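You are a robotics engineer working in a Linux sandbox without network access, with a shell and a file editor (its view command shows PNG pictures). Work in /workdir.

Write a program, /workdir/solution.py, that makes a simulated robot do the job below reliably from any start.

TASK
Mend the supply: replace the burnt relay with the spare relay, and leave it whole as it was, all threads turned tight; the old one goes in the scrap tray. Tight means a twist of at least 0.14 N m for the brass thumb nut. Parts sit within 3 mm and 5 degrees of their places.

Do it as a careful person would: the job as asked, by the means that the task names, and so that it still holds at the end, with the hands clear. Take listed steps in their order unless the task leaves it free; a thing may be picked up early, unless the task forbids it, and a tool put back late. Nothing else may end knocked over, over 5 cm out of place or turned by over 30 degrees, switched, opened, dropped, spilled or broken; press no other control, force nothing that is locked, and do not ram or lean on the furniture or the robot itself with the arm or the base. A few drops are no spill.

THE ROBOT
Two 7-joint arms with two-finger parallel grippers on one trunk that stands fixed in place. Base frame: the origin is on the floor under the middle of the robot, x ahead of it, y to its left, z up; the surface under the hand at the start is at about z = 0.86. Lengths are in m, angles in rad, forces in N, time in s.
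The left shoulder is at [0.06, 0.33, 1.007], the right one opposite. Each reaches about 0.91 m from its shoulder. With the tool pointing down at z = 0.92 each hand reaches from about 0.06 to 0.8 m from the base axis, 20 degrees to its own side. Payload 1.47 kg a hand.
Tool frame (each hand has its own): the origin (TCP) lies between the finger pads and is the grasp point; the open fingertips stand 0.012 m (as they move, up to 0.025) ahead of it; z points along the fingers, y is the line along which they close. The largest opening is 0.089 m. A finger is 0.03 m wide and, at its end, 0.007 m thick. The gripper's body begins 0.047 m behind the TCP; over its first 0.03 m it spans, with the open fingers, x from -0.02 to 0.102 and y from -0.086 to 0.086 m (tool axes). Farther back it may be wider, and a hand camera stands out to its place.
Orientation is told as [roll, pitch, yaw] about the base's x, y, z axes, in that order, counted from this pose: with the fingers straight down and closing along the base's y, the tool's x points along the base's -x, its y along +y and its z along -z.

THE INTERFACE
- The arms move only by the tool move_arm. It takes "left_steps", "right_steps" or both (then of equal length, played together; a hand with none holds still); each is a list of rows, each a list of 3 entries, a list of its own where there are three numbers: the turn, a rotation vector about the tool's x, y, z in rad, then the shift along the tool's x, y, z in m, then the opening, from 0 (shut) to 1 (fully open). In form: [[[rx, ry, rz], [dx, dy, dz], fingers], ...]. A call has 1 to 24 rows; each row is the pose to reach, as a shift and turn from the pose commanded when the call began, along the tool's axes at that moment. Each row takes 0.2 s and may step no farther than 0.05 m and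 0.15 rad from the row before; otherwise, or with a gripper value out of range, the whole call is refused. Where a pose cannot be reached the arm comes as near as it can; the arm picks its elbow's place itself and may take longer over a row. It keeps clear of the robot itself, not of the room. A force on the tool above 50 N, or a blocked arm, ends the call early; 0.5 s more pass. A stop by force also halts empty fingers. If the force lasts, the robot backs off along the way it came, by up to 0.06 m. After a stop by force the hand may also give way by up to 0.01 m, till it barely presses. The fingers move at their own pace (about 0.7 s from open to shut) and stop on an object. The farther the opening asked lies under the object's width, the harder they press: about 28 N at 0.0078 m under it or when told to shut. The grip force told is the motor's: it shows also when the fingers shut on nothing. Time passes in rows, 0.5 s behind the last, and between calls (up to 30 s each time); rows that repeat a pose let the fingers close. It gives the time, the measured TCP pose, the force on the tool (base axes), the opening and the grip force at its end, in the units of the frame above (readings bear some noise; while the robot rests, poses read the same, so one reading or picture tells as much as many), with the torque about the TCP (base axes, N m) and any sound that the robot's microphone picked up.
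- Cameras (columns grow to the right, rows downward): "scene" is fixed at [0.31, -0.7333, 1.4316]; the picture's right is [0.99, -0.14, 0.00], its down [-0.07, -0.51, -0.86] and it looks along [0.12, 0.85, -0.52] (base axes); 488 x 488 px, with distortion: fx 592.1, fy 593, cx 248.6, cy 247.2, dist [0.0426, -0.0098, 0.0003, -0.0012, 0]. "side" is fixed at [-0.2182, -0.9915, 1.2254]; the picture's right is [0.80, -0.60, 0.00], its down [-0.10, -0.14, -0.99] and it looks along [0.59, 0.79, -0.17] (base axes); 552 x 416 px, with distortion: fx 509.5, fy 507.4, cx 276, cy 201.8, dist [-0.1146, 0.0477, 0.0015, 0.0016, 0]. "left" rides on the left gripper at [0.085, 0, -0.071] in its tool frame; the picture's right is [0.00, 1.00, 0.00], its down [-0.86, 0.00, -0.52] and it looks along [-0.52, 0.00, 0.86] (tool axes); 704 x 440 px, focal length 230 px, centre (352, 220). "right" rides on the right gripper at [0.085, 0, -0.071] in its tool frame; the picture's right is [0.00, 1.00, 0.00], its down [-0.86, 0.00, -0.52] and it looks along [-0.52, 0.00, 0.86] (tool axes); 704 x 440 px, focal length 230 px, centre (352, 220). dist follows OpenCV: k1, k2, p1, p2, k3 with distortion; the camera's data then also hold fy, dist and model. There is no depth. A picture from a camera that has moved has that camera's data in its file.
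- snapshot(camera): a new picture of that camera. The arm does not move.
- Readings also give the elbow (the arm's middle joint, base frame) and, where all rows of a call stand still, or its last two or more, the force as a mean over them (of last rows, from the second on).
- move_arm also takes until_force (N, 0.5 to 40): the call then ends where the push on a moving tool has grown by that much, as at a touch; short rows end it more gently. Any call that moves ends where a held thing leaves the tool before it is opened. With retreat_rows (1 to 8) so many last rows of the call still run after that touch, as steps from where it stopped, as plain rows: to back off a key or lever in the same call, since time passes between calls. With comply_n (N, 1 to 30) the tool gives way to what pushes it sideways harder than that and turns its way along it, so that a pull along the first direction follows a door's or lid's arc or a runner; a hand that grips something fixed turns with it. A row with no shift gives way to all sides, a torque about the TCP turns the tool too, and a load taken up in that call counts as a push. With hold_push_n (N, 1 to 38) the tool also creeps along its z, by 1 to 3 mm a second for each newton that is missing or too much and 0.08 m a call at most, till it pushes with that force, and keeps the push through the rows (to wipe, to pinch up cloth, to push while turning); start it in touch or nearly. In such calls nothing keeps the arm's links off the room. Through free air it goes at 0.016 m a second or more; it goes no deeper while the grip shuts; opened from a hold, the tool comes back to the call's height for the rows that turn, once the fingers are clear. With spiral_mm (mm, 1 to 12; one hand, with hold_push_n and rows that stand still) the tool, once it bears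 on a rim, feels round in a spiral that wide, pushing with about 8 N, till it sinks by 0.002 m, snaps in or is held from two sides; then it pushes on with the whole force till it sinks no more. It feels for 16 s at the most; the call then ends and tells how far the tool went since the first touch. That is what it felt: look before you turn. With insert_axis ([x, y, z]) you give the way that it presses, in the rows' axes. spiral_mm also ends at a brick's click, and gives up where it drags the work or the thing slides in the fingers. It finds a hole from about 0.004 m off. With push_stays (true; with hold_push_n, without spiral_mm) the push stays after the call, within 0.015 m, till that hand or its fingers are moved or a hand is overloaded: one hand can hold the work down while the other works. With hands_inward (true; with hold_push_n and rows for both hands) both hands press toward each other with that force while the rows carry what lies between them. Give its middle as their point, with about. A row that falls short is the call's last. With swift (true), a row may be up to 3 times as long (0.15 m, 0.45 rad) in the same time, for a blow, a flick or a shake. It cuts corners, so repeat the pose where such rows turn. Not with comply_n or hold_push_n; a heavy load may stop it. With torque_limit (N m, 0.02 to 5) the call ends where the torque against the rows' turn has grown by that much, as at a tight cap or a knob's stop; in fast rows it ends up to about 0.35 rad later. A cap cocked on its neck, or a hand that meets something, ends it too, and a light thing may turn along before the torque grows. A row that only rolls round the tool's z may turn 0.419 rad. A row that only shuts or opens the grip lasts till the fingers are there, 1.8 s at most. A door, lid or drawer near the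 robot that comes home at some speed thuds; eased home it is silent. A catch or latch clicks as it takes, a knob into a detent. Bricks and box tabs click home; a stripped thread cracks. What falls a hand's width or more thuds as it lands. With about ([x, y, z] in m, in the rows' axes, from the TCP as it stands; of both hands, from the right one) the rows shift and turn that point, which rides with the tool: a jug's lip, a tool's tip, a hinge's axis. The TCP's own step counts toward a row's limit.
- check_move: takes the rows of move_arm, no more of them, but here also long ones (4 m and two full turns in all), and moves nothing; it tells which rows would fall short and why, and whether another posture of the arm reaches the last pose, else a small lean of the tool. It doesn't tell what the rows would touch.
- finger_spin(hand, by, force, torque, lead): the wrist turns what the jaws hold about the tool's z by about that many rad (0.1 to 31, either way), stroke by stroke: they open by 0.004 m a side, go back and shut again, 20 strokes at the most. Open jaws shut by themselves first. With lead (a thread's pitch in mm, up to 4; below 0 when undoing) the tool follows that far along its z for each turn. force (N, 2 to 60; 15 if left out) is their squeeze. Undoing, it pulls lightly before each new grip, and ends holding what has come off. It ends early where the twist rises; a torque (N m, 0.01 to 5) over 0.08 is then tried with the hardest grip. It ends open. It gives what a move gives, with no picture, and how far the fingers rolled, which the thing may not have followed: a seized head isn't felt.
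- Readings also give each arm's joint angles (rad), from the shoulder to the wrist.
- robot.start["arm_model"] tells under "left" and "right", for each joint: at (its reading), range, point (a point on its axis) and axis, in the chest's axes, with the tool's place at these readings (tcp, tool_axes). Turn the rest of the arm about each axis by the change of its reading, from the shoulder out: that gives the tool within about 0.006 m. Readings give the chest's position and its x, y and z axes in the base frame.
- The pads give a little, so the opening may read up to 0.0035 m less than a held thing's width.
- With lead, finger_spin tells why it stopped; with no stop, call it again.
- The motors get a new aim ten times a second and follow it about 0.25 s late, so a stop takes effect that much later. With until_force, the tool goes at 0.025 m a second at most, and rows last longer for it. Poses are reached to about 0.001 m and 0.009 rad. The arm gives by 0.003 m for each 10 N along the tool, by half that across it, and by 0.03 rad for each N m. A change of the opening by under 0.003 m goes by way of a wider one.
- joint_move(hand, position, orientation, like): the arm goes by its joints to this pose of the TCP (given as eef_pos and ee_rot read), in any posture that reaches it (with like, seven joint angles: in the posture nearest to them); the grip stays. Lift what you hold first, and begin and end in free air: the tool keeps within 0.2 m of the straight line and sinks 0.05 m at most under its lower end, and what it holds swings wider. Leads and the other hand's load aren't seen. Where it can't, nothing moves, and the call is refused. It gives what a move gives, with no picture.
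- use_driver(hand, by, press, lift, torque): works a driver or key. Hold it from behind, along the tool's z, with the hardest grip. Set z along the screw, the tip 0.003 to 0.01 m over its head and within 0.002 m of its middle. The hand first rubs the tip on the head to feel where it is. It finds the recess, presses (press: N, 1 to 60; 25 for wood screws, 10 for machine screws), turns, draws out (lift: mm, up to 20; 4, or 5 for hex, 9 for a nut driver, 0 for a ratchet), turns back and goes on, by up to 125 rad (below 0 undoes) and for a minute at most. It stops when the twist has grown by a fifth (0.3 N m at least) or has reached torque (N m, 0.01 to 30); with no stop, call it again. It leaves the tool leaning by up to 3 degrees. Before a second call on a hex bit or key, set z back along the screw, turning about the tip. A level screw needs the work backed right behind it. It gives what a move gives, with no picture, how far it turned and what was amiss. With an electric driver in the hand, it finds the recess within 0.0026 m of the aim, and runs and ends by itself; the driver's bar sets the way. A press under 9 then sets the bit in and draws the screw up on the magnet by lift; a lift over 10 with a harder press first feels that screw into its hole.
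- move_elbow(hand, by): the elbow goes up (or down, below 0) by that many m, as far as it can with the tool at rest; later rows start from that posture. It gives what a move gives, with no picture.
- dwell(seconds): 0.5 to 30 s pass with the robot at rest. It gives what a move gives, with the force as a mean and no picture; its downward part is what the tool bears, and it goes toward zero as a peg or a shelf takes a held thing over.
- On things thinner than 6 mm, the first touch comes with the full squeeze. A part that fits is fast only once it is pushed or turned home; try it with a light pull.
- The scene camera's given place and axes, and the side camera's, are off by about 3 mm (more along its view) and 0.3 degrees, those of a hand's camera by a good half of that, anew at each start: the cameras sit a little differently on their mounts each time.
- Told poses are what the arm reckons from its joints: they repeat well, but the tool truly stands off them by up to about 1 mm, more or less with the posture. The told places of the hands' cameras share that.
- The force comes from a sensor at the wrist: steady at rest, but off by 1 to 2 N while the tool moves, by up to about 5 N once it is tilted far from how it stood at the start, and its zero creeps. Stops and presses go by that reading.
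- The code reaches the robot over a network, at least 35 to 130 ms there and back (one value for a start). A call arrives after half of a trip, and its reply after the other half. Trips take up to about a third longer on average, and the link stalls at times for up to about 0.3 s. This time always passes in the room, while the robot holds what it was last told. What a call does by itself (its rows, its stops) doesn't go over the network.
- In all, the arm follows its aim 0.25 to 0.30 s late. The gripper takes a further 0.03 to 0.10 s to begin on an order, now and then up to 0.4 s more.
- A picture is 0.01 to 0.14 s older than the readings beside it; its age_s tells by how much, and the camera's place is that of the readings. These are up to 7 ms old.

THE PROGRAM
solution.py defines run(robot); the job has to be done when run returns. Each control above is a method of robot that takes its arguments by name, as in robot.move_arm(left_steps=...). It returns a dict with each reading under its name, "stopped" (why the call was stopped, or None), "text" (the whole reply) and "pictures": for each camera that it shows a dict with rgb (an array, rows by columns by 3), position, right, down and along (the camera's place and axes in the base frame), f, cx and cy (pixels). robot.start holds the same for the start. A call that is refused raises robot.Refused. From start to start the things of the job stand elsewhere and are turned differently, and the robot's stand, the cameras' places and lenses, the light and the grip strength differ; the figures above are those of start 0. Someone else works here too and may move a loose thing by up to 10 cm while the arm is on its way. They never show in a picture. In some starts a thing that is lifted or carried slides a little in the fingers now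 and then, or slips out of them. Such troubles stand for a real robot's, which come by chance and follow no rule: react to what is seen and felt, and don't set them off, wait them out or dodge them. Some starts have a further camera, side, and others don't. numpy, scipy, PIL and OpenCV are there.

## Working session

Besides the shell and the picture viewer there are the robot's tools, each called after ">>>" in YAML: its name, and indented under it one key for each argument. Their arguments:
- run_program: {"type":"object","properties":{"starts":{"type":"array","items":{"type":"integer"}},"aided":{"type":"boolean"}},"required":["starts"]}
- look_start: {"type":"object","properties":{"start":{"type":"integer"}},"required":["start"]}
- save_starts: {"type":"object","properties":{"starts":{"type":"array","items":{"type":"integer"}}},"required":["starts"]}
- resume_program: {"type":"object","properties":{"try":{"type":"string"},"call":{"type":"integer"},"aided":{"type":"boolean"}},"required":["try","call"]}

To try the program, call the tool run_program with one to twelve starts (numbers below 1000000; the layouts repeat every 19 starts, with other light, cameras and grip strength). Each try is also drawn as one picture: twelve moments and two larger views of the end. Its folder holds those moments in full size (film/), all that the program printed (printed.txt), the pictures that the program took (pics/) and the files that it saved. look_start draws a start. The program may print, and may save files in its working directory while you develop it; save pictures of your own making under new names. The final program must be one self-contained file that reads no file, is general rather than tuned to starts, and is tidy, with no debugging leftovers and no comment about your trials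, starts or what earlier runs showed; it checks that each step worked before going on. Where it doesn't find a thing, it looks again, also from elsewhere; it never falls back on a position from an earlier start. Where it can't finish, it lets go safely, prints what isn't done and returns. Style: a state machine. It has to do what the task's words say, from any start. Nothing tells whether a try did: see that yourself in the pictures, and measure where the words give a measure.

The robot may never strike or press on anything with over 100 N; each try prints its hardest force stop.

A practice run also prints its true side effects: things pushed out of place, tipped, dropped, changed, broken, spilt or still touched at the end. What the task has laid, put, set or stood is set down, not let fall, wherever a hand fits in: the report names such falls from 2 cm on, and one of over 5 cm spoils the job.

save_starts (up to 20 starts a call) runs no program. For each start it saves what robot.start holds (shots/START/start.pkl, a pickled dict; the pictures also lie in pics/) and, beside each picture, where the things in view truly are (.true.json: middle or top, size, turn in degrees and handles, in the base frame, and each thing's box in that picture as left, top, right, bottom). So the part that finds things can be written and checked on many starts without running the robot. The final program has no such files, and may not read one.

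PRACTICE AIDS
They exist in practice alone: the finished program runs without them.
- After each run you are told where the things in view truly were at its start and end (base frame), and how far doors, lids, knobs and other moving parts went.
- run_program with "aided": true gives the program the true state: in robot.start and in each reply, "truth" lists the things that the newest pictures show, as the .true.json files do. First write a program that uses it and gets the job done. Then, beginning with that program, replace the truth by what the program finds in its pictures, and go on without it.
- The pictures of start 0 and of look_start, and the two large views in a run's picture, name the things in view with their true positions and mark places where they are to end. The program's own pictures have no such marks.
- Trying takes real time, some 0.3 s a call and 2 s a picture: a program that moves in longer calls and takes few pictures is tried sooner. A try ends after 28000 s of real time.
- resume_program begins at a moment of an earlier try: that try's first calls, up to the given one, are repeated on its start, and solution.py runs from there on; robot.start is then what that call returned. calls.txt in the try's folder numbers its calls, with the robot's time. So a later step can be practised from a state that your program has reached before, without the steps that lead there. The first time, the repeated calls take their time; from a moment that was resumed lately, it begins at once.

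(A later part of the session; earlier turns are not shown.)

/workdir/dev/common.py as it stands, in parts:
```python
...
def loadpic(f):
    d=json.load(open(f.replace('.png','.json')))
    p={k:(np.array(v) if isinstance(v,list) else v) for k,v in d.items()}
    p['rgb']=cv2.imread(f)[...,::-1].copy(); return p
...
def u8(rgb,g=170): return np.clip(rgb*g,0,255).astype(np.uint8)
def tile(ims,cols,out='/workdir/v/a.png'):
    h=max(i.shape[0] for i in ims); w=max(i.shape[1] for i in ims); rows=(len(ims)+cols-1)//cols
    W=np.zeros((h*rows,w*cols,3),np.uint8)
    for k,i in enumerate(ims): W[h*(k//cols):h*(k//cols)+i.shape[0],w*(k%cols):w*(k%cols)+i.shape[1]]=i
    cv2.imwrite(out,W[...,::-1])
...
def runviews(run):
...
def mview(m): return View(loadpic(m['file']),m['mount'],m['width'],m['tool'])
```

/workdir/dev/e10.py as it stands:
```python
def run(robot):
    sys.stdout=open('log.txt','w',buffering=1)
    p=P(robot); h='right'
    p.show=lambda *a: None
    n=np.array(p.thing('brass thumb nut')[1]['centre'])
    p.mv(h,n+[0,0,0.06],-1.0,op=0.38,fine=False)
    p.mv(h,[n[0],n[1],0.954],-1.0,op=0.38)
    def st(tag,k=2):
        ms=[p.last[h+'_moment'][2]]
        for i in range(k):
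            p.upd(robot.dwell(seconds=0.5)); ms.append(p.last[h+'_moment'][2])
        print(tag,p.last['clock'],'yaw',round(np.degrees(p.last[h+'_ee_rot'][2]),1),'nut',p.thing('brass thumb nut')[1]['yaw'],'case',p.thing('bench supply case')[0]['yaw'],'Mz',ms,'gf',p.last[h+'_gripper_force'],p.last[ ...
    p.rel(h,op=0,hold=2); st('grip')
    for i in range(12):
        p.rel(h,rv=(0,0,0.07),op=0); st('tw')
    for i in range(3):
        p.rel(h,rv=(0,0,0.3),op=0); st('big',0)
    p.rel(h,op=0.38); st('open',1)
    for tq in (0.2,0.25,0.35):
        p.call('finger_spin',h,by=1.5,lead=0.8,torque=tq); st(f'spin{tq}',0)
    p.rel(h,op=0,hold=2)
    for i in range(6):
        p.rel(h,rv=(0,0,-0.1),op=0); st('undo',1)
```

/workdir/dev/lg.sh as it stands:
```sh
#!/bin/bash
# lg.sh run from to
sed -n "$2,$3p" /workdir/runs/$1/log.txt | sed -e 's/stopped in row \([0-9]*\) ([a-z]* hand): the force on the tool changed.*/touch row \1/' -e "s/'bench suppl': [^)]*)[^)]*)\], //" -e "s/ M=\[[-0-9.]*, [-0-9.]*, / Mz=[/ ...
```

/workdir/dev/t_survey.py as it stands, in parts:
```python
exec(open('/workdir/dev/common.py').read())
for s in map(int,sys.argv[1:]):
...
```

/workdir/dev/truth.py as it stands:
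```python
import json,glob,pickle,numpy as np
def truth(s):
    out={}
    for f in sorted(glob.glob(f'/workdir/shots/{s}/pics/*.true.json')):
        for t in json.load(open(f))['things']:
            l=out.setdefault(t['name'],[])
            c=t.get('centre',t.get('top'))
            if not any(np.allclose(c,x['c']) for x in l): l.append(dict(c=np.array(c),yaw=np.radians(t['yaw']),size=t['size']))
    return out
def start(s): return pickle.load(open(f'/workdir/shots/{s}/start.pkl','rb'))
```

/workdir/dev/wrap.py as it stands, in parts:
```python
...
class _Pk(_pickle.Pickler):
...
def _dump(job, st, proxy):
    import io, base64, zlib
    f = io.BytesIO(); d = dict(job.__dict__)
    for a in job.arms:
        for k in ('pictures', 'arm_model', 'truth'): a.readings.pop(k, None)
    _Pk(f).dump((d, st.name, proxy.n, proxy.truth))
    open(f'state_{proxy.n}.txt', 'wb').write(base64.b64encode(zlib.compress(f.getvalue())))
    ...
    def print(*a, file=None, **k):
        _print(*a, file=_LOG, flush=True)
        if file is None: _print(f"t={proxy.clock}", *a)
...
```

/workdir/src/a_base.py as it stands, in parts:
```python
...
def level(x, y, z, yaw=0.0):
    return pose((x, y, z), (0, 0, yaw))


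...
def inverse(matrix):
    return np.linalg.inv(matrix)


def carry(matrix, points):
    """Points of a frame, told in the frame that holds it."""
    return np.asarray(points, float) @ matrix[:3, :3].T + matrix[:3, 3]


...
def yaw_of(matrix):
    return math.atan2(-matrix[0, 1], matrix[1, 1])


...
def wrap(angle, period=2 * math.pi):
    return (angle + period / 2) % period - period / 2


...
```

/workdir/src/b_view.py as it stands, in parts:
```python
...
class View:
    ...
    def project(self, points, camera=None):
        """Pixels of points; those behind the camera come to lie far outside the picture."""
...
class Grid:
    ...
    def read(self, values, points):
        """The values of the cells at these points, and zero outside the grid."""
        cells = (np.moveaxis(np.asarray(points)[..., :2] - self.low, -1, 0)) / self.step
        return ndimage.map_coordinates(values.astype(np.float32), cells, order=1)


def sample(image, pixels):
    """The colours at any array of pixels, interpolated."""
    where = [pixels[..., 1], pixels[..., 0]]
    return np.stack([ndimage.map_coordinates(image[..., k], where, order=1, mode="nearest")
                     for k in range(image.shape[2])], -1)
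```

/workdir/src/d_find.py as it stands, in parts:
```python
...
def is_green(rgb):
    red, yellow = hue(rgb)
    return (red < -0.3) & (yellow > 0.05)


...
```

```bash
cd /workdir; n=$(grep -n "did not go onto" runs/019_start11/log.txt | head -1 | cut -d: -f1); dev/lg.sh 019_start11 $((n-48)) $((n+24)) 250
```

```text
  448 t=725.7 move_ r {n: 1, rz: 0.0, d: [0.0, 0.0, 0.0], o: 34.0} p=[0.6279, -0.0094, 0.9534] r=[-0.003, 0.0, -0.48] F=[0.8, -0.9, 0.3] Mz=[-0.01] w=0.034 g=0.2
  449 t=727.5 move_ r {n: 6, rz: 2.148, d: [0.0, 0.0, 0.0], o: 34.0} p=[0.6282, -0.0101, 0.9526] r=[-0.002, -0.003, -2.625] F=[0.9, -0.6, 0.1] Mz=[-0.01] w=0.034 g=0.1
  450 t=739.4 finge r {by: 4.0, lead: 0.8, torque: 0.24} p=[0.6279, -0.0099, 0.9522] r=[0.0, -0.003, -2.855] F=[1.0, -0.5, 0.9] Mz=[0.0] w=0.0325 g=0.1
      > fingers rolled: 0.017
      > strokes: 2
      > stopped: the twist at the wrist rose to the torque asked for
  451 t=740.8 move_ r {n: 1, rz: 0.0, d: [0.0, 0.0, 0.0], o: 34.0} p=[0.6279, -0.0099, 0.9523] r=[0.0, -0.003, -2.855] F=[0.9, -0.7, 0.8] Mz=[0.0] w=0.0343 g=0.0
  452 t=741.8 move_ r {n: 2, rz: -0.0, d: [-0.1, 0.0, -47.7], o: 34.0} p=[0.6274, -0.0099, 1.0008] r=[-0.002, -0.002, -2.855] F=[1.4, -1.0, 0.9] Mz=[-0.01] w=0.0343 g=0.0
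  453 t=745.0 joint r {} p=[0.6283, -0.0092, 0.9995] r=[0.0, 0.002, 1.201] F=[1.4, -0.5, 0.3] Mz=[0.0] w=0.0343 g=0.2
  455 t=746.0 SNAP#57 right truth {spare relay: [([0.585, -0.124, 0.894], -111.0, 0)], brass thumb: [([0.628, -0.01, 0.933], 157.0, 0), ([0.51, -0.45, 0.866], 176.0, 180)], scrap tray: [([0.689, 0.184, 0.875], -20.0, 0)], burnt relay: [([0.688, 0.177
    near THE_COVER from [0.5975 -0.0898 0.9241 yaw 68.92 tilt 0.46] -> [0.5975 -0.0897 0.9244 yaw 68.93 tilt 0.51] s=0.96 n=88 d=0.16
    near A_NUT from [0.6284 -0.0095 0.9270 yaw 68.93 tilt 0.00] -> [0.6281 -0.0092 0.9258 yaw 68.93 tilt 0.00] s=0.75 n=48 d=0.22
    height nut -1.23
=== START_NUT t=746.0 call 455
    grasp nut right [0.0000 0.0000 0.0275 yaw -45.00 tilt 0.00]
  456 t=747.7 move_ r {n: 1, rz: 0.0, d: [0.0, 0.0, 0.0], o: 36.0} p=[0.6283, -0.0092, 0.9996] r=[0.0, 0.001, 1.202] F=[1.4, -0.5, 0.4] Mz=[0.0] w=0.0417 g=0.1
  457 t=749.3 joint r {} p=[0.599, -0.1202, 0.9998] r=[0.0, 0.002, 1.094] F=[0.8, -0.8, 0.4] Mz=[0.0] w=0.0355 g=0.0
  458 t=750.4 joint r {} p=[0.5682, -0.2296, 0.9996] r=[-0.004, 0.0, 0.948] F=[1.7, -0.8, 0.5] Mz=[0.0] w=0.0355 g=0.0
  459 t=751.6 joint r {} p=[0.5387, -0.3405, 1.0] r=[-0.004, 0.002, 0.761] F=[0.9, -0.1, 0.4] Mz=[0.0] w=0.0355 g=0.1
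  460 t=753.0 joint r {} p=[0.5097, -0.4504, 0.9998] r=[-0.002, 0.0, 0.555] F=[1.0, -0.4, 0.3] Mz=[0.0] w=0.0355 g=0.0
  462 t=754.1 SNAP#58 right truth {spare relay: [([0.585, -0.124, 0.894], -111.0, 0)], brass thumb: [([0.628, -0.01, 0.933], 157.0, 0), ([0.51, -0.45, 0.866], 176.0, 180)], orange deso: [([0.935, -0.484, 0.874], -82.0, 0)], grey banana: [([0.846, -0.
    near A_NUT from [0.5095 -0.4502 0.8600 yaw 76.76 tilt 0.00] -> [0.5090 -0.4505 0.8600 yaw 65.22 tilt 0.00] s=0.79 n=48 d=0.28
  463 t=757.4 move_ r {until_force: 6.0, n: 13, rz: -0.0, d: [0.6, 0.5, 62.6], o: 36.0} p=[0.5083, -0.4499, 0.9373] r=[0.009, -0.002, 0.557] F=[0.8, -0.3, 0.3] Mz=[0.0] w=0.0355 g=0.0
  465 t=758.5 SNAP#59 right truth {spare relay: [([0.585, -0.124, 0.894], -111.0, 0)], brass thumb: [([0.628, -0.01, 0.933], 157.0, 0), ([0.51, -0.45, 0.866], 176.0, 180)], orange deso: [([0.935, -0.484, 0.874], -82.0, 0)], grey banana: [([0.846, -0.
    near A_NUT from [0.5090 -0.4505 0.8600 yaw 76.91 tilt 0.00] -> [0.5097 -0.4498 0.8600 yaw 76.98 tilt 0.00] s=0.63 n=48 d=0.23
  466 t=761.0 move_ r {until_force: 6.0, n: 9, rz: -0.001, d: [-1.1, -1.0, 44.9], o: 36.0} p=[0.51, -0.4502, 0.8922] r=[-0.002, 0.002, 0.556] F=[0.9, -0.6, 0.2] Mz=[0.01] w=0.0355 g=0.0
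  467 t=762.0 move_ r {n: 1, rz: -0.002, d: [0.0, 0.5, 0.7], o: 36.0} p=[0.5101, -0.4501, 0.8914] r=[-0.004, 0.0, 0.556] F=[0.9, -0.6, 0.3] Mz=[0.0] w=0.0355 g=0.1
  468 t=762.8 move_ r {n: 1, rz: -0.002, d: [0.1, 0.5, 1.9], o: 36.0} p=[0.5095, -0.4488, 0.8902] r=[-0.004, 0.0, 0.556] F=[1.5, -0.2, 0.7] Mz=[-0.01] w=0.0355 g=0.1
  469 t=763.6 move_ r {n: 1, rz: -0.002, d: [0.3, -0.9, 2.7], o: 36.0} p=[0.5102, -0.4503, 0.8869] r=[0.009, -0.002, 0.557] F=[0.8, -0.3, 0.9] Mz=[0.0] w=0.0355 g=0.0
  470 t=764.4 move_ r {n: 1, rz: -0.001, d: [0.1, 0.7, -0.6], o: 36.0} p=[0.5091, -0.4498, 0.8882] r=[-0.004, 0.0, 0.567] F=[0.9, -0.2, 0.5] Mz=[-0.01] w=0.0355 g=0.1
  471 t=765.2 move_ r {n: 1, rz: 0.009, d: [-0.5, -0.3, 0.7], o: 36.0} p=[0.5093, -0.4497, 0.8869] r=[-0.003, 0.0, 0.557] F=[0.9, -0.5, 0.7] Mz=[-0.01] w=0.0355 g=0.0
  472 t=766.4 move_ r {n: 1, rz: 0.0, d: [0.0, 0.0, 0.0], o: 0.0} p=[0.5101, -0.4498, 0.8869] r=[-0.003, 0.0, 0.557] F=[0.8, -0.7, 0.7] Mz=[-0.01] w=0.0219 g=27.5
  473 t=767.8 move_ r {n: 4, rz: -0.0, d: [0.0, -0.3, -113.1], o: 0.0} p=[0.5095, -0.4501, 1.0001] r=[-0.002, 0.001, 0.557] F=[0.6, -0.8, -0.1] Mz=[-0.01] w=0.0213 g=27.9
  474 t=770.4 joint r {} p=[0.5378, -0.3101, 1.0002] r=[0.0, 0.0, 2.47] F=[0.7, -0.9, 0.4] Mz=[0.0] w=0.0213 g=27.8
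  475 t=772.9 joint r {} p=[0.5664, -0.1693, 1.0004] r=[0.002, 0.0, -1.939] F=[1.2, -0.6, 0.3] Mz=[0.0] w=0.0213 g=27.6
  477 t=774.0 SNAP#60 right truth {spare relay: [([0.585, -0.124, 0.894], -111.0, 0)], brass thumb: [([0.628, -0.01, 0.933], 157.0, 0), ([0.567, -0.169, 0.98], 25.0, 180)], scrap tray: [([0.689, 0.184, 0.875], -20.0, 0)], burnt relay: [([0.688, 0.177
    near THE_COVER from [0.5975 -0.0897 0.9244 yaw 68.93 tilt 0.51] -> [0.5974 -0.0898 0.9240 yaw 68.94 tilt 0.31] s=0.99 n=91 d=0.14
  478 t=775.9 move_ r {until_force: 6.0, n: 5, rz: -0.0, d: [-0.5, -0.1, 24.7], o: 0.0} p=[0.5666, -0.1707, 0.9749] r=[-0.009, 0.0, -1.943] F=[0.7, -0.1, 0.3] Mz=[0.0] w=0.0213 g=27.7
  480 t=777.0 SNAP#61 right truth {spare relay: [([0.585, -0.124, 0.894], -111.0, 0)], brass thumb: [([0.628, -0.01, 0.933], 157.0, 0), ([0.566, -0.17, 0.955], 24.0, 180)], scrap tray: [([0.689, 0.184, 0.875], -20.0, 0)], burnt relay: [([0.688, 0.177
    near THE_COVER from [0.5974 -0.0898 0.9240 yaw 68.94 tilt 0.31] -> [0.5975 -0.0898 0.9240 yaw 68.93 tilt 0.29] s=0.99 n=78 d=0.14
    near A_NUT from [0.5667 -0.1704 0.9484 yaw -66.26 tilt 0.23] -> NONE
    load False in tool [0.0003 0.0003 0.0269 yaw -45.07 tilt 0.17]
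  481 t=778.2 move_ r {n: 1, rz: -0.0, d: [0.3, -0.3, 4.9], o: 0.0} p=[0.5657, -0.1698, 0.9704] r=[0.002, 0.002, -1.941] F=[0.7, -0.6, 0.6] Mz=[0.0] w=0.0213 g=28.2
  482 t=779.0 move_ r {n: 1, rz: 0.002, d: [-0.2, 0.7, 2.0], o: 0.0} p=[0.5667, -0.1704, 0.9682] r=[-0.007, 0.0, -1.943] F=[0.8, -0.3, 0.2] Mz=[0.0] w=0.0213 g=28.0
  483 t=779.8 move_ r {n: 1, rz: -0.0, d: [0.0, -0.5, 1.8], o: 0.0} p=[0.5666, -0.1703, 0.9668] r=[-0.007, 0.002, -1.941] F=[1.1, -0.4, 0.2] Mz=[0.0] w=0.0213 g=28.1
  484 t=782.5 move_ r {until_force: 3.0, n: 10, rz: 0.0, d: [-0.0, 0.1, 14.0], o: 0.0} p=[0.5663, -0.1705, 0.9539] r=[-0.007, 0.0, -1.941] F=[1.2, -0.7, 0.9] Mz=[0.01] w=0.0213 g=28.5
      > touch row 10
  485 t=784.3 move_ r {n: 6, rz: -0.0, d: [0.0, -0.1, -15.0], o: 0.0} p=[0.5659, -0.1705, 0.9688] r=[-0.007, 0.002, -1.941] F=[1.1, -0.5, 0.3] Mz=[-0.01] w=0.0213 g=28.0
START_NUT: the nut did not go onto its stud.
=== START_NUT t=784.3 call 485
  486 t=785.4 move_ r {n: 2, rz: 0.0, d: [0.1, -0.2, -31.2], o: 0.0} p=[0.5659, -0.1699, 1.0004] r=[-0.007, 0.002, -1.941] F=[1.1, -0.4, 0.0] Mz=[0.0] w=0.0213 g=27.6
  487 t=786.2 move_ r {n: 1, rz: -0.003, d: [0.2, 0.7, 0.4], o: 0.0} p=[0.5669, -0.1702, 0.9995] r=[0.002, 0.0, -1.94] F=[0.9, -0.9, 0.4] Mz=[-0.01] w=0.0213 g=28.0
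  489 t=787.2 SNAP#62 right truth {spare relay: [([0.585, -0.124, 0.894], -111.0, 0)], brass thumb: [([0.628, -0.01, 0.933], 157.0, 0), ([0.567, -0.169, 0.979], 24.0, 180)], scrap tray: [([0.689, 0.184, 0.875], -20.0, 0)], burnt relay: [([0.688, 0.17
    near THE_COVER from [0.5975 -0.0898 0.9240 yaw 68.93 tilt 0.29] -> [0.5975 -0.0899 0.9243 yaw 68.95 tilt 0.23] s=0.98 n=91 d=0.14
  490 t=789.1 move_ r {until_force: 6.0, n: 5, rz: -0.0, d: [-0.4, -0.6, 23.7], o: 0.0} p=[0.5661, -0.1703, 0.9762] r=[0.002, 0.0, -1.94] F=[0.9, -0.8, 0.4] Mz=[0.0] w=0.0213 g=28.6
  492 t=790.2 SNAP#63 right truth {spare relay: [([0.585, -0.124, 0.894], -111.0, 0)], brass thumb: [([0.628, -0.01, 0.933], 157.0, 0), ([0.566, -0.169, 0.956], 24.0, 180)], scrap tray: [([0.689, 0.184, 0.875], -20.0, 0)], burnt relay: [([0.688, 0.17
    near THE_COVER from [0.5975 -0.0899 0.9243 yaw 68.95 tilt 0.23] -> [0.5976 -0.0898 0.9240 yaw 68.88 tilt 0.11] s=1.00 n=78 d=0.14
    near A_NUT from [0.5664 -0.1701 0.9492 yaw -66.09 tilt 0.29] -> NONE
    load False in tool [0.0003 0.0003 0.0269 yaw -45.07 tilt 0.17]
  493 t=791.5 move_ r {n: 1, rz: -0.0, d: [0.2, 0.2, 5.7], o: 0.0} p=[0.5665, -0.1701, 0.9706] r=[-0.007, -0.007, -1.941] F=[1.3, -0.6, 0.1] Mz=[0.0] w=0.0213 g=27.2
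  494 t=792.3 move_ r {n: 1, rz: -0.001, d: [-0.2, -0.2, 2.2], o: 0.0} p=[0.566, -0.1702, 0.968] r=[0.002, 0.002, -1.941] F=[0.9, -0.6, 0.1] Mz=[0.0] w=0.0213 g=27.6
  495 t=793.1 move_ r {n: 1, rz: -0.001, d: [0.1, 0.3, 1.6], o: 0.0} p=[0.5662, -0.1705, 0.9666] r=[-0.007, 0.0, -1.941] F=[1.0, -0.7, 0.1] Mz=[0.0] w=0.0213 g=28.6
  496 t=795.9 move_ r {until_force: 3.0, n: 10, rz: -0.0, d: [0.0, 0.1, 14.0], o: 0.0} p=[0.5666, -0.1706, 0.9539] r=[-0.007, 0.0, -1.941] F=[1.1, -0.9, 1.3] Mz=[0.0] w=0.0213 g=27.2
      > touch row 10
  497 t=797.5 move_ r {n: 5, rz: -0.0, d: [0.0, -0.1, -15.0], o: 0.0} p=[0.566, -0.1706, 0.9687] r=[-0.007, 0.001, -1.941] F=[1.2, -0.7, 0.1] Mz=[0.0] w=0.0213 g=28.0
START_NUT: the nut did not go onto its stud.
=== START_NUT t=797.5 call 497
  498 t=798.8 move_ r {n: 2, rz: 0.0, d: [0.0, -0.2, -31.3], o: 0.0} p=[0.5664, -0.1705, 1.0006] r=[-0.007, 0.001, -1.941] F=[1.1, -0.6, 0.0] Mz=[-0.01] w=0.0213 g=28.3
  499 t=799.6 move_ r {n: 1, rz: -0.003, d: [0.5, -0.0, 0.6], o: 0.0} p=[0.5665, -0.1694, 0.9997] r=[0.002, 0.0, -1.932] F=[1.2, -0.7, 0.0] Mz=[-0.01] w=0.0213 g=27.9
  501 t=800.6 SNAP#64 right truth {spare relay: [([0.585, -0.124, 0.894], -111.0, 0)], brass thumb: [([0.628, -0.01, 0.933], 157.0, 0), ([0.567, -0.169, 0.979], 25.0, 180)], scrap tray: [([0.689, 0.184, 0.875], -20.0, 0)], burnt relay: [([0.688, 0.17
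    near THE_COVER from [0.5976 -0.0898 0.9240 yaw 68.88 tilt 0.11] -> [0.5974 -0.0898 0.9243 yaw 68.96 tilt 0.06] s=1.00 n=92 d=0.14
  502 t=802.5 move_ r {until_force: 6.0, n: 5, rz: 0.0, d: [-0.8, -0.2, 23.9], o: 0.0} p=[0.5668, -0.1706, 0.9758] r=[-0.007, 0.002, -1.932] F=[1.1, -0.3, 0.1] Mz=[0.0] w=0.0213 g=27.7
  504 t=803.5 SNAP#65 right truth {spare relay: [([0.585, -0.124, 0.894], -111.0, 0)], brass thumb: [([0.628, -0.01, 0.933], 157.0, 0), ([0.566, -0.169, 0.955], 25.0, 180)], scrap tray: [([0.689, 0.184, 0.875], -20.0, 0)], burnt relay: [([0.688, 0.17
```

```bash
cd /workdir; cat > /tmp/t.py <<'E'
exec(open('/workdir/dev/common.py').read())
ms=runviews('019_start11')
ims=[]
for m in ms:
    if m['state']=='START_NUT':
        v=mview(m)
        for c,yaw,tilt in m['truth']['brass thumb nut']:
            p=v.project(np.array([c]))[0]; d=np.linalg.norm(np.array(c)-v.camera[:3,3])
            if d<0.19 and 30<p[0]<670 and 30<p[1]<410 and len(ims)<16:
                u,w=p.astype(int); rgb=loadpic(m['file'])['rgb']
                im=cv2.resize(rgb[w-30:w+30,u-30:u+30],None,fx=5,fy=5,interpolation=cv2.INTER_CUBIC)
                cv2.putText(im,f"{m['call']} t{tilt}",(3,15),0,0.5,(255,0,0),1); ims.append(im)
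tile(ims,4)
E
python3 /tmp/t.py
```

```text
(no output)
```

View /workdir/v/a.png

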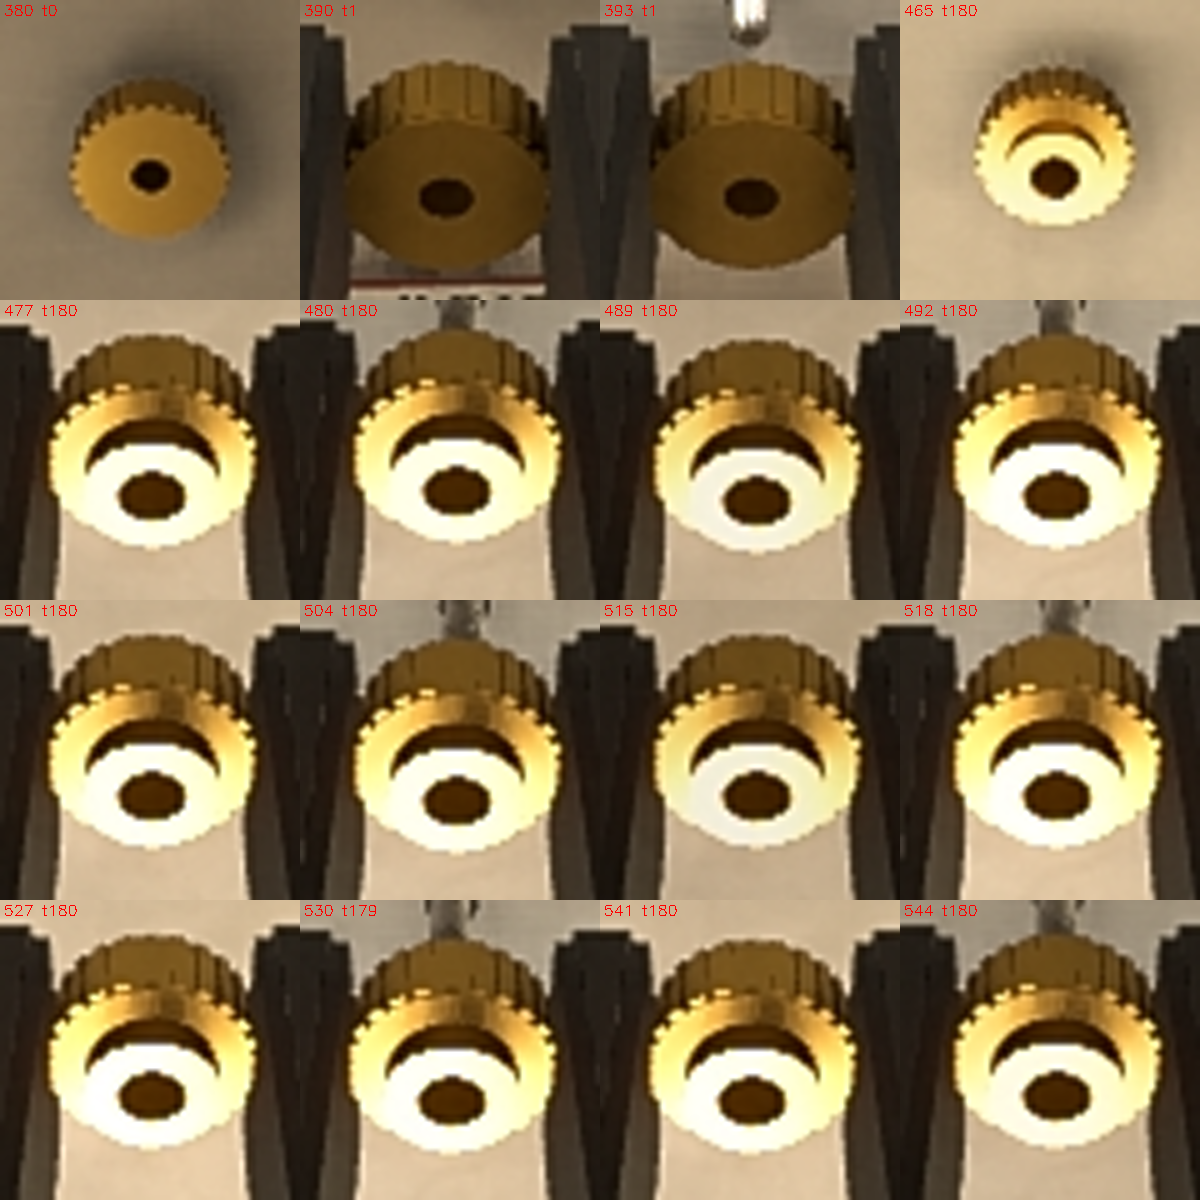

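```bash
cd /workdir; n=$(grep -n "not stay in one" runs/019_start9/log.txt | head -1 | cut -d: -f1); dev/lg.sh 019_start9 $((n-30)) $((n+2)) 200 | grep -v joint; grep -n "search\|===" runs/019_start4/log.txt | head -30; tail -12 runs/019_start4/log.txt | cut -c1-200
```

```text
  363 t=593.6 move_ r {until_force: 6.0, n: 13, rz: -0.0, d: [-0.8, -0.7, 62.6], o: 36.0} p=[0.3579, -0.2547, 0.9375] r=[0.002, -0.002, -0.602] F=[-0.4, 0.1, -0.2] Mz=[0.02] w=0.036 g=0.0
  365 t=594.8 SNAP#40 right truth {spare relay: [([0.519, -0.212, 0.894], 98.0, 0)], brass thumb: [([0.501, -0.091, 0.933], -158.0, 0), ([0.357, -0.254, 0.866], -137.0, 0)], scrap tray: [([0.498, 0.06
    near A_NUT from [0.3576 -0.2540 0.8600 yaw 10.39 tilt 0.00] -> NONE
  366 t=594.8 SNAP#41 scene truth {spare relay: [([0.519, -0.212, 0.894], 98.0, 0)], brass thumb: [([0.501, -0.091, 0.933], -158.0, 0), ([0.357, -0.254, 0.866], -137.0, 0)], scrap tray: [([0.498, 0.06
  367 t=596.7 move_ r {n: 3, rz: -0.0, d: [-0.2, 0.1, -62.5], o: 36.0} p=[0.3577, -0.2547, 1.0] r=[0.003, -0.004, -0.604] F=[-0.4, 0.1, -0.4] Mz=[0.02] w=0.036 g=0.0
  370 t=599.1 SNAP#42 right truth {spare relay: [([0.519, -0.212, 0.894], 98.0, 0)], brass thumb: [([0.501, -0.091, 0.933], -158.0, 0), ([0.357, -0.254, 0.866], -137.0, 0)], burnt relay: [([0.497, 0.0
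    search nut -> [0.3574 -0.2539 0.8600 yaw 8.47 tilt 0.00]
    grasp nut right [0.0000 0.0000 0.0275 yaw -45.00 tilt 0.00]
  371 t=600.5 move_ r {n: 1, rz: 0.0, d: [0.0, 0.0, 0.0], o: 36.0} p=[0.3579, -0.2544, 1.0996] r=[-0.002, 0.0, -0.494] F=[-0.3, 0.1, -0.3] Mz=[0.02] w=0.036 g=0.1
  374 t=602.9 SNAP#43 right truth {spare relay: [([0.519, -0.212, 0.894], 98.0, 0)], brass thumb: [([0.501, -0.091, 0.933], -158.0, 0), ([0.357, -0.254, 0.866], -137.0, 0)], scrap tray: [([0.498, 0.06
    near A_NUT from [0.3574 -0.2539 0.8600 yaw 8.47 tilt 0.00] -> [0.3573 -0.2537 0.8600 yaw 8.47 tilt 0.00] s=0.73 n=48 d=0.29
  375 t=606.4 move_ r {until_force: 6.0, n: 13, rz: -0.0, d: [-0.0, -0.5, 62.7], o: 36.0} p=[0.3575, -0.254, 0.9369] r=[0.0, 0.0, -0.634] F=[-0.4, 0.1, -0.1] Mz=[0.03] w=0.036 g=0.0
  377 t=607.5 SNAP#44 right truth {spare relay: [([0.519, -0.212, 0.894], 98.0, 0)], brass thumb: [([0.501, -0.091, 0.933], -158.0, 0), ([0.357, -0.254, 0.866], -137.0, 0)], scrap tray: [([0.498, 0.06
    near A_NUT from [0.3573 -0.2537 0.8600 yaw 8.67 tilt 0.00] -> NONE
  378 t=607.5 SNAP#45 scene truth {spare relay: [([0.519, -0.212, 0.894], 98.0, 0)], brass thumb: [([0.501, -0.091, 0.933], -158.0, 0), ([0.357, -0.254, 0.866], -137.0, 0)], scrap tray: [([0.498, 0.06
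  379 t=609.4 move_ r {n: 3, rz: 0.0, d: [0.0, 0.1, -62.8], o: 36.0} p=[0.3569, -0.2543, 1.0001] r=[0.002, 0.0, -0.634] F=[-0.1, 0.1, -0.3] Mz=[0.03] w=0.036 g=0.1
  382 t=611.8 SNAP#46 right truth {spare relay: [([0.519, -0.212, 0.894], 98.0, 0)], brass thumb: [([0.501, -0.091, 0.933], -158.0, 0), ([0.357, -0.254, 0.866], -137.0, 0)], burnt relay: [([0.497, 0.0
    search nut -> [0.3571 -0.2536 0.8600 yaw -3.71 tilt 0.00]
    grasp nut right [0.0000 0.0000 0.0275 yaw -0.00 tilt 0.00]
  383 t=613.2 move_ r {n: 1, rz: 0.0, d: [0.0, 0.0, 0.0], o: 36.0} p=[0.3575, -0.2532, 1.1002] r=[0.0, -0.002, -0.491] F=[-0.4, 0.1, -0.5] Mz=[0.02] w=0.036 g=0.0
  386 t=615.6 SNAP#47 right truth {spare relay: [([0.519, -0.212, 0.894], 98.0, 0)], brass thumb: [([0.501, -0.091, 0.933], -158.0, 0), ([0.357, -0.254, 0.866], -137.0, 0)], burnt relay: [([0.497, 0.0
    near A_NUT from [0.3571 -0.2536 0.8600 yaw -3.71 tilt 0.00] -> NONE
  387 t=615.6 SNAP#48 scene truth {spare relay: [([0.519, -0.212, 0.894], 98.0, 0)], brass thumb: [([0.501, -0.091, 0.933], -158.0, 0), ([0.357, -0.254, 0.866], -137.0, 0)], burnt relay: [([0.497, 0.0
  390 t=618.8 SNAP#49 right truth {spare relay: [([0.519, -0.212, 0.894], 98.0, 0)], brass thumb: [([0.501, -0.091, 0.933], -158.0, 0), ([0.357, -0.254, 0.866], -137.0, 0)], burnt relay: [([0.497, 0.0
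    search nut -> [0.3570 -0.2538 0.8600 yaw 10.69 tilt 0.00]
START_NUT: the nut does not stay in one place.
=== START_NUT t=618.8 call 390
    grasp nut right [0.0000 0.0000 0.0275 yaw -45.00 tilt 0.00]
1:=== SURVEY t=0 call 0
2:    search supply -> [0.6198 -0.1016 0.9240 yaw 96.18 tilt 0.00]
3:    search scrap tray -> [0.4955 0.2777 0.8600 yaw 89.82 tilt 0.00]
4:    search spare relay -> [0.3894 0.0112 0.8600 yaw -71.96 tilt 0.00]
23:=== UNDO_NUT t=31.2 call 19
68:=== PARK_NUT t=113.3 call 63
72:=== PARK_NUT t=114.4 call 64
77:=== PARK_NUT t=115.6 call 66
104:=== PARK_NUT t=177.0 call 100
135:=== PARK_NUT t=252.6 call 138
150:    search nut -> [0.6625 0.0609 0.8600 yaw 44.68 tilt 0.00]
151:=== UNDO_NUT t=289.8 call 156
199:=== PARK_NUT t=380.4 call 203
210:=== PARK_NUT t=389.5 call 209
215:    search nut -> [0.4559 -0.0946 0.8600 yaw -1.95 tilt 0.00]
216:=== LIFT_COVER t=393.6 call 214
229:=== PARK_COVER t=408.7 call 225
244:=== PULL_RELAY t=424.6 call 236
250:=== PULL_RELAY t=429.3 call 240
255:=== PULL_RELAY t=431.6 call 243
260:=== PULL_RELAY t=433.9 call 246
265:=== PULL_RELAY t=436.3 call 249
270:=== PULL_RELAY t=438.6 call 252
275:=== PULL_RELAY t=441.0 call 255
    near THE_CASE from [0.6185 -0.0998 0.8597 yaw 96.11 tilt 0.14] -> [0.6183 -0.0994 0.8597 yaw 96.14 tilt 0.14] s=0.99 n=190 d=0.10
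PULL_RELAY: the board with the socket is not to be seen.
=== PULL_RELAY t=441.0 call 255
  256 t=442.2 move_ r {'n': 1, 'rz': -0.007, 'd': [0.2, 1.0, 0.8], 'o': 28.0} p=[0.6582, -0.0947, 1.0399] r=[-0.002, 0.002, 0.107] F=[-0.3, 0.3, 0.4] M=[-0.05, -0.04, 0.0] w=0.0276 g=0.0
  258 t=443.4 SNAP#46 right truth {'bench suppl': [([0.61, -0.101, 0.898], -84.0, 0)], 'supply cove': [([0.503, -0.303, 0.871], -45.0, 0)], 'spare relay': [([0.393, 0.01, 0.881], 107.0, 0)], 'brass th
    near THE_CASE from [0.6183 -0.0994 0.8597 yaw 96.14 tilt 0.14] -> [0.6184 -0.0998 0.8596 yaw 96.11 tilt 0.14] s=0.98 n=190 d=0.10
PULL_RELAY: the board with the socket is not to be seen.
  259 t=446.4 joint r {} p=[0.5718, -0.1762, 1.117] r=[0.0, -0.003, -1.738] F=[-0.2, 0.6, 0.0] M=[-0.1, -0.02, 0.0] w=0.0276 g=0.0
  260 t=449.2 joint r {} p=[0.4862, -0.2582, 1.1929] r=[-0.003, -0.002, 2.667] F=[-0.2, 0.1, 0.2] M=[-0.02, -0.02, 0.01] w=0.0276 g=0.1
  261 t=452.0 joint r {} p=[0.3995, -0.34, 1.2701] r=[-0.004, -0.002, 0.714] F=[-0.5, 0.5, 0.1] M=[-0.08, -0.06, 0.01] w=0.0276 g=0.0
finished [('cover', 'LOOSE'), ('nut', 'LOOSE'), ('nut', 'LOOSE'), ('burnt relay', 'FITTED'), ('spare relay', 'LOOSE'), ('scrap tray', 'LOOSE')] 0
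END 452.0 {'bench supply case': [([0.61, -0.101, 0.898], -84.0, 0)], 'supply cover': [([0.503, -0.303, 0.871], -45.0, 0)], 'spare relay': [([0.393, 0.01, 0.881], 107.0, 0)], 'brass thumb nut': [([0.44
```

```bash
cd /workdir; cat > /tmp/t.py <<'E'
exec(open('/workdir/dev/common.py').read())
ims=[]
m=runviews('019_start4')[-1]; ims.append(loadpic(m['file'])['rgb'])
v=mview(m); ims.append(u8(is_green(v.rgb)[...,None]*np.ones(3)))
ms=[m for m in runviews('019_start9') if m['state']=='START_NUT']
for m in ms[3:5]: ims.append(loadpic(m['file'])['rgb']); print(m['call'])
tile(ims,2)
E
python3 /tmp/t.py
```

```text
281
350
```

View /workdir/v/a.png

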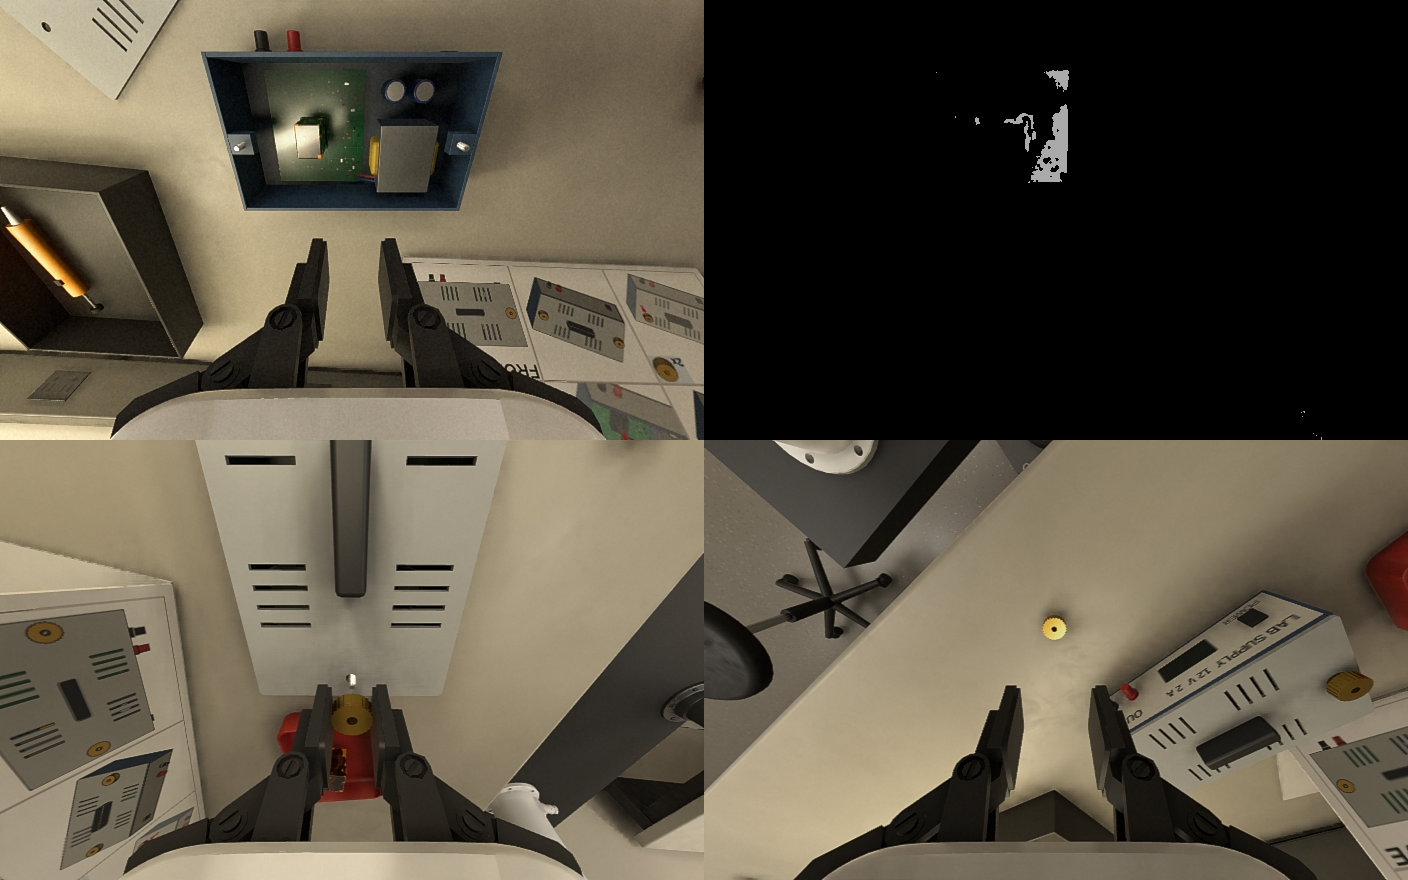

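```bash
cd /workdir; cat > /tmp/t.py <<'E'
exec(open('/workdir/dev/common.py').read())
st=start(0)
for j in st['arm_model']['right']['joints'] if 'joints' in st['arm_model']['right'] else [st['arm_model']['right']]: print(j)
ims=[]
for s in (1,5,6,8,9,10,13,15):
    ms=[m for m in runviews(f'019_start{s}') if m['state']=='PULL_RELAY' and m['load'] is None]
    m=ms[-2] if len(ms)>1 else ms[0]
    v=mview(m)
    c,yaw,_=m['truth']['bench supply case'][0]
    sup=m['supply']
    if abs(wrap(yaw_of(sup)-np.radians(yaw)))>1.5: sup=sup@level(0,0,0,np.pi)
    y,x=np.mgrid[0.08:-0.08:-0.0005,-0.12:0.12:0.0005]
    P=np.stack([x,y,np.full(x.shape,0.047)],-1)
    im=u8(np.maximum(sample(v.rgb,v.project(carry(sup,P))),0)**0.55,220).copy()
    for k in range(-10,11,2): cv2.line(im,(240+k*20,0),(240+k*20,6),(255,0,0)); 
    for k in range(-6,7,2): cv2.line(im,(0,160+k*20),(6,160+k*20),(255,0,0))
    cv2.putText(im,f"{s} cam {np.round(carry(inverse(sup),v.camera[:3,3]),3)}",(10,315),0,0.5,(255,255,0),1)
    ims.append(im)
tile(ims,3)
E
python3 /tmp/t.py
```

```text
{'at': [1.20306, -0.62465, -0.46042, 1.9237, -0.26913, 1.7825, -2.37836], 'range': [[-3.05433, 3.05433], [-2.02458, 2.05949], [-3.05433, 3.05433], [-0.05236, 3.15905], [-3.05433, 3.05433], [-1.65806, 3.10669], [-3.05433, 3.05433]], 'point': [[0.06, -0.33, 0.0], [0.06, -0.33, 0.0], [-0.0016, -0.4899, 0.2377], [0.0339, -0.4627, 0.2652], [0.2788, -0.2573, 0.4106], [0.2788, -0.2573, 0.4106], [0.3338, -0.2047, 0.3136]], 'axis': [[0.0, 0.0, 1.0], [-0.9331, 0.3595, 0.0], [-0.2103, -0.5458, 0.8111], [-0.7064, 0.6584, 0.2599], [0.7069, 0.6751, 0.2113], [-0.6907, 0.7232, 0.0], [0.0009, 0.0008, -1.0]], 'slides': [False, False, False, False, False, False, False], 'tcp': [0.334, -0.2046, 0.1638], 'tool_axes': [[-1.0, 0.0008, -0.0009],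 [0.0008, 1.0, 0.0008], [0.0009, 0.0008, -1.0]]}
```

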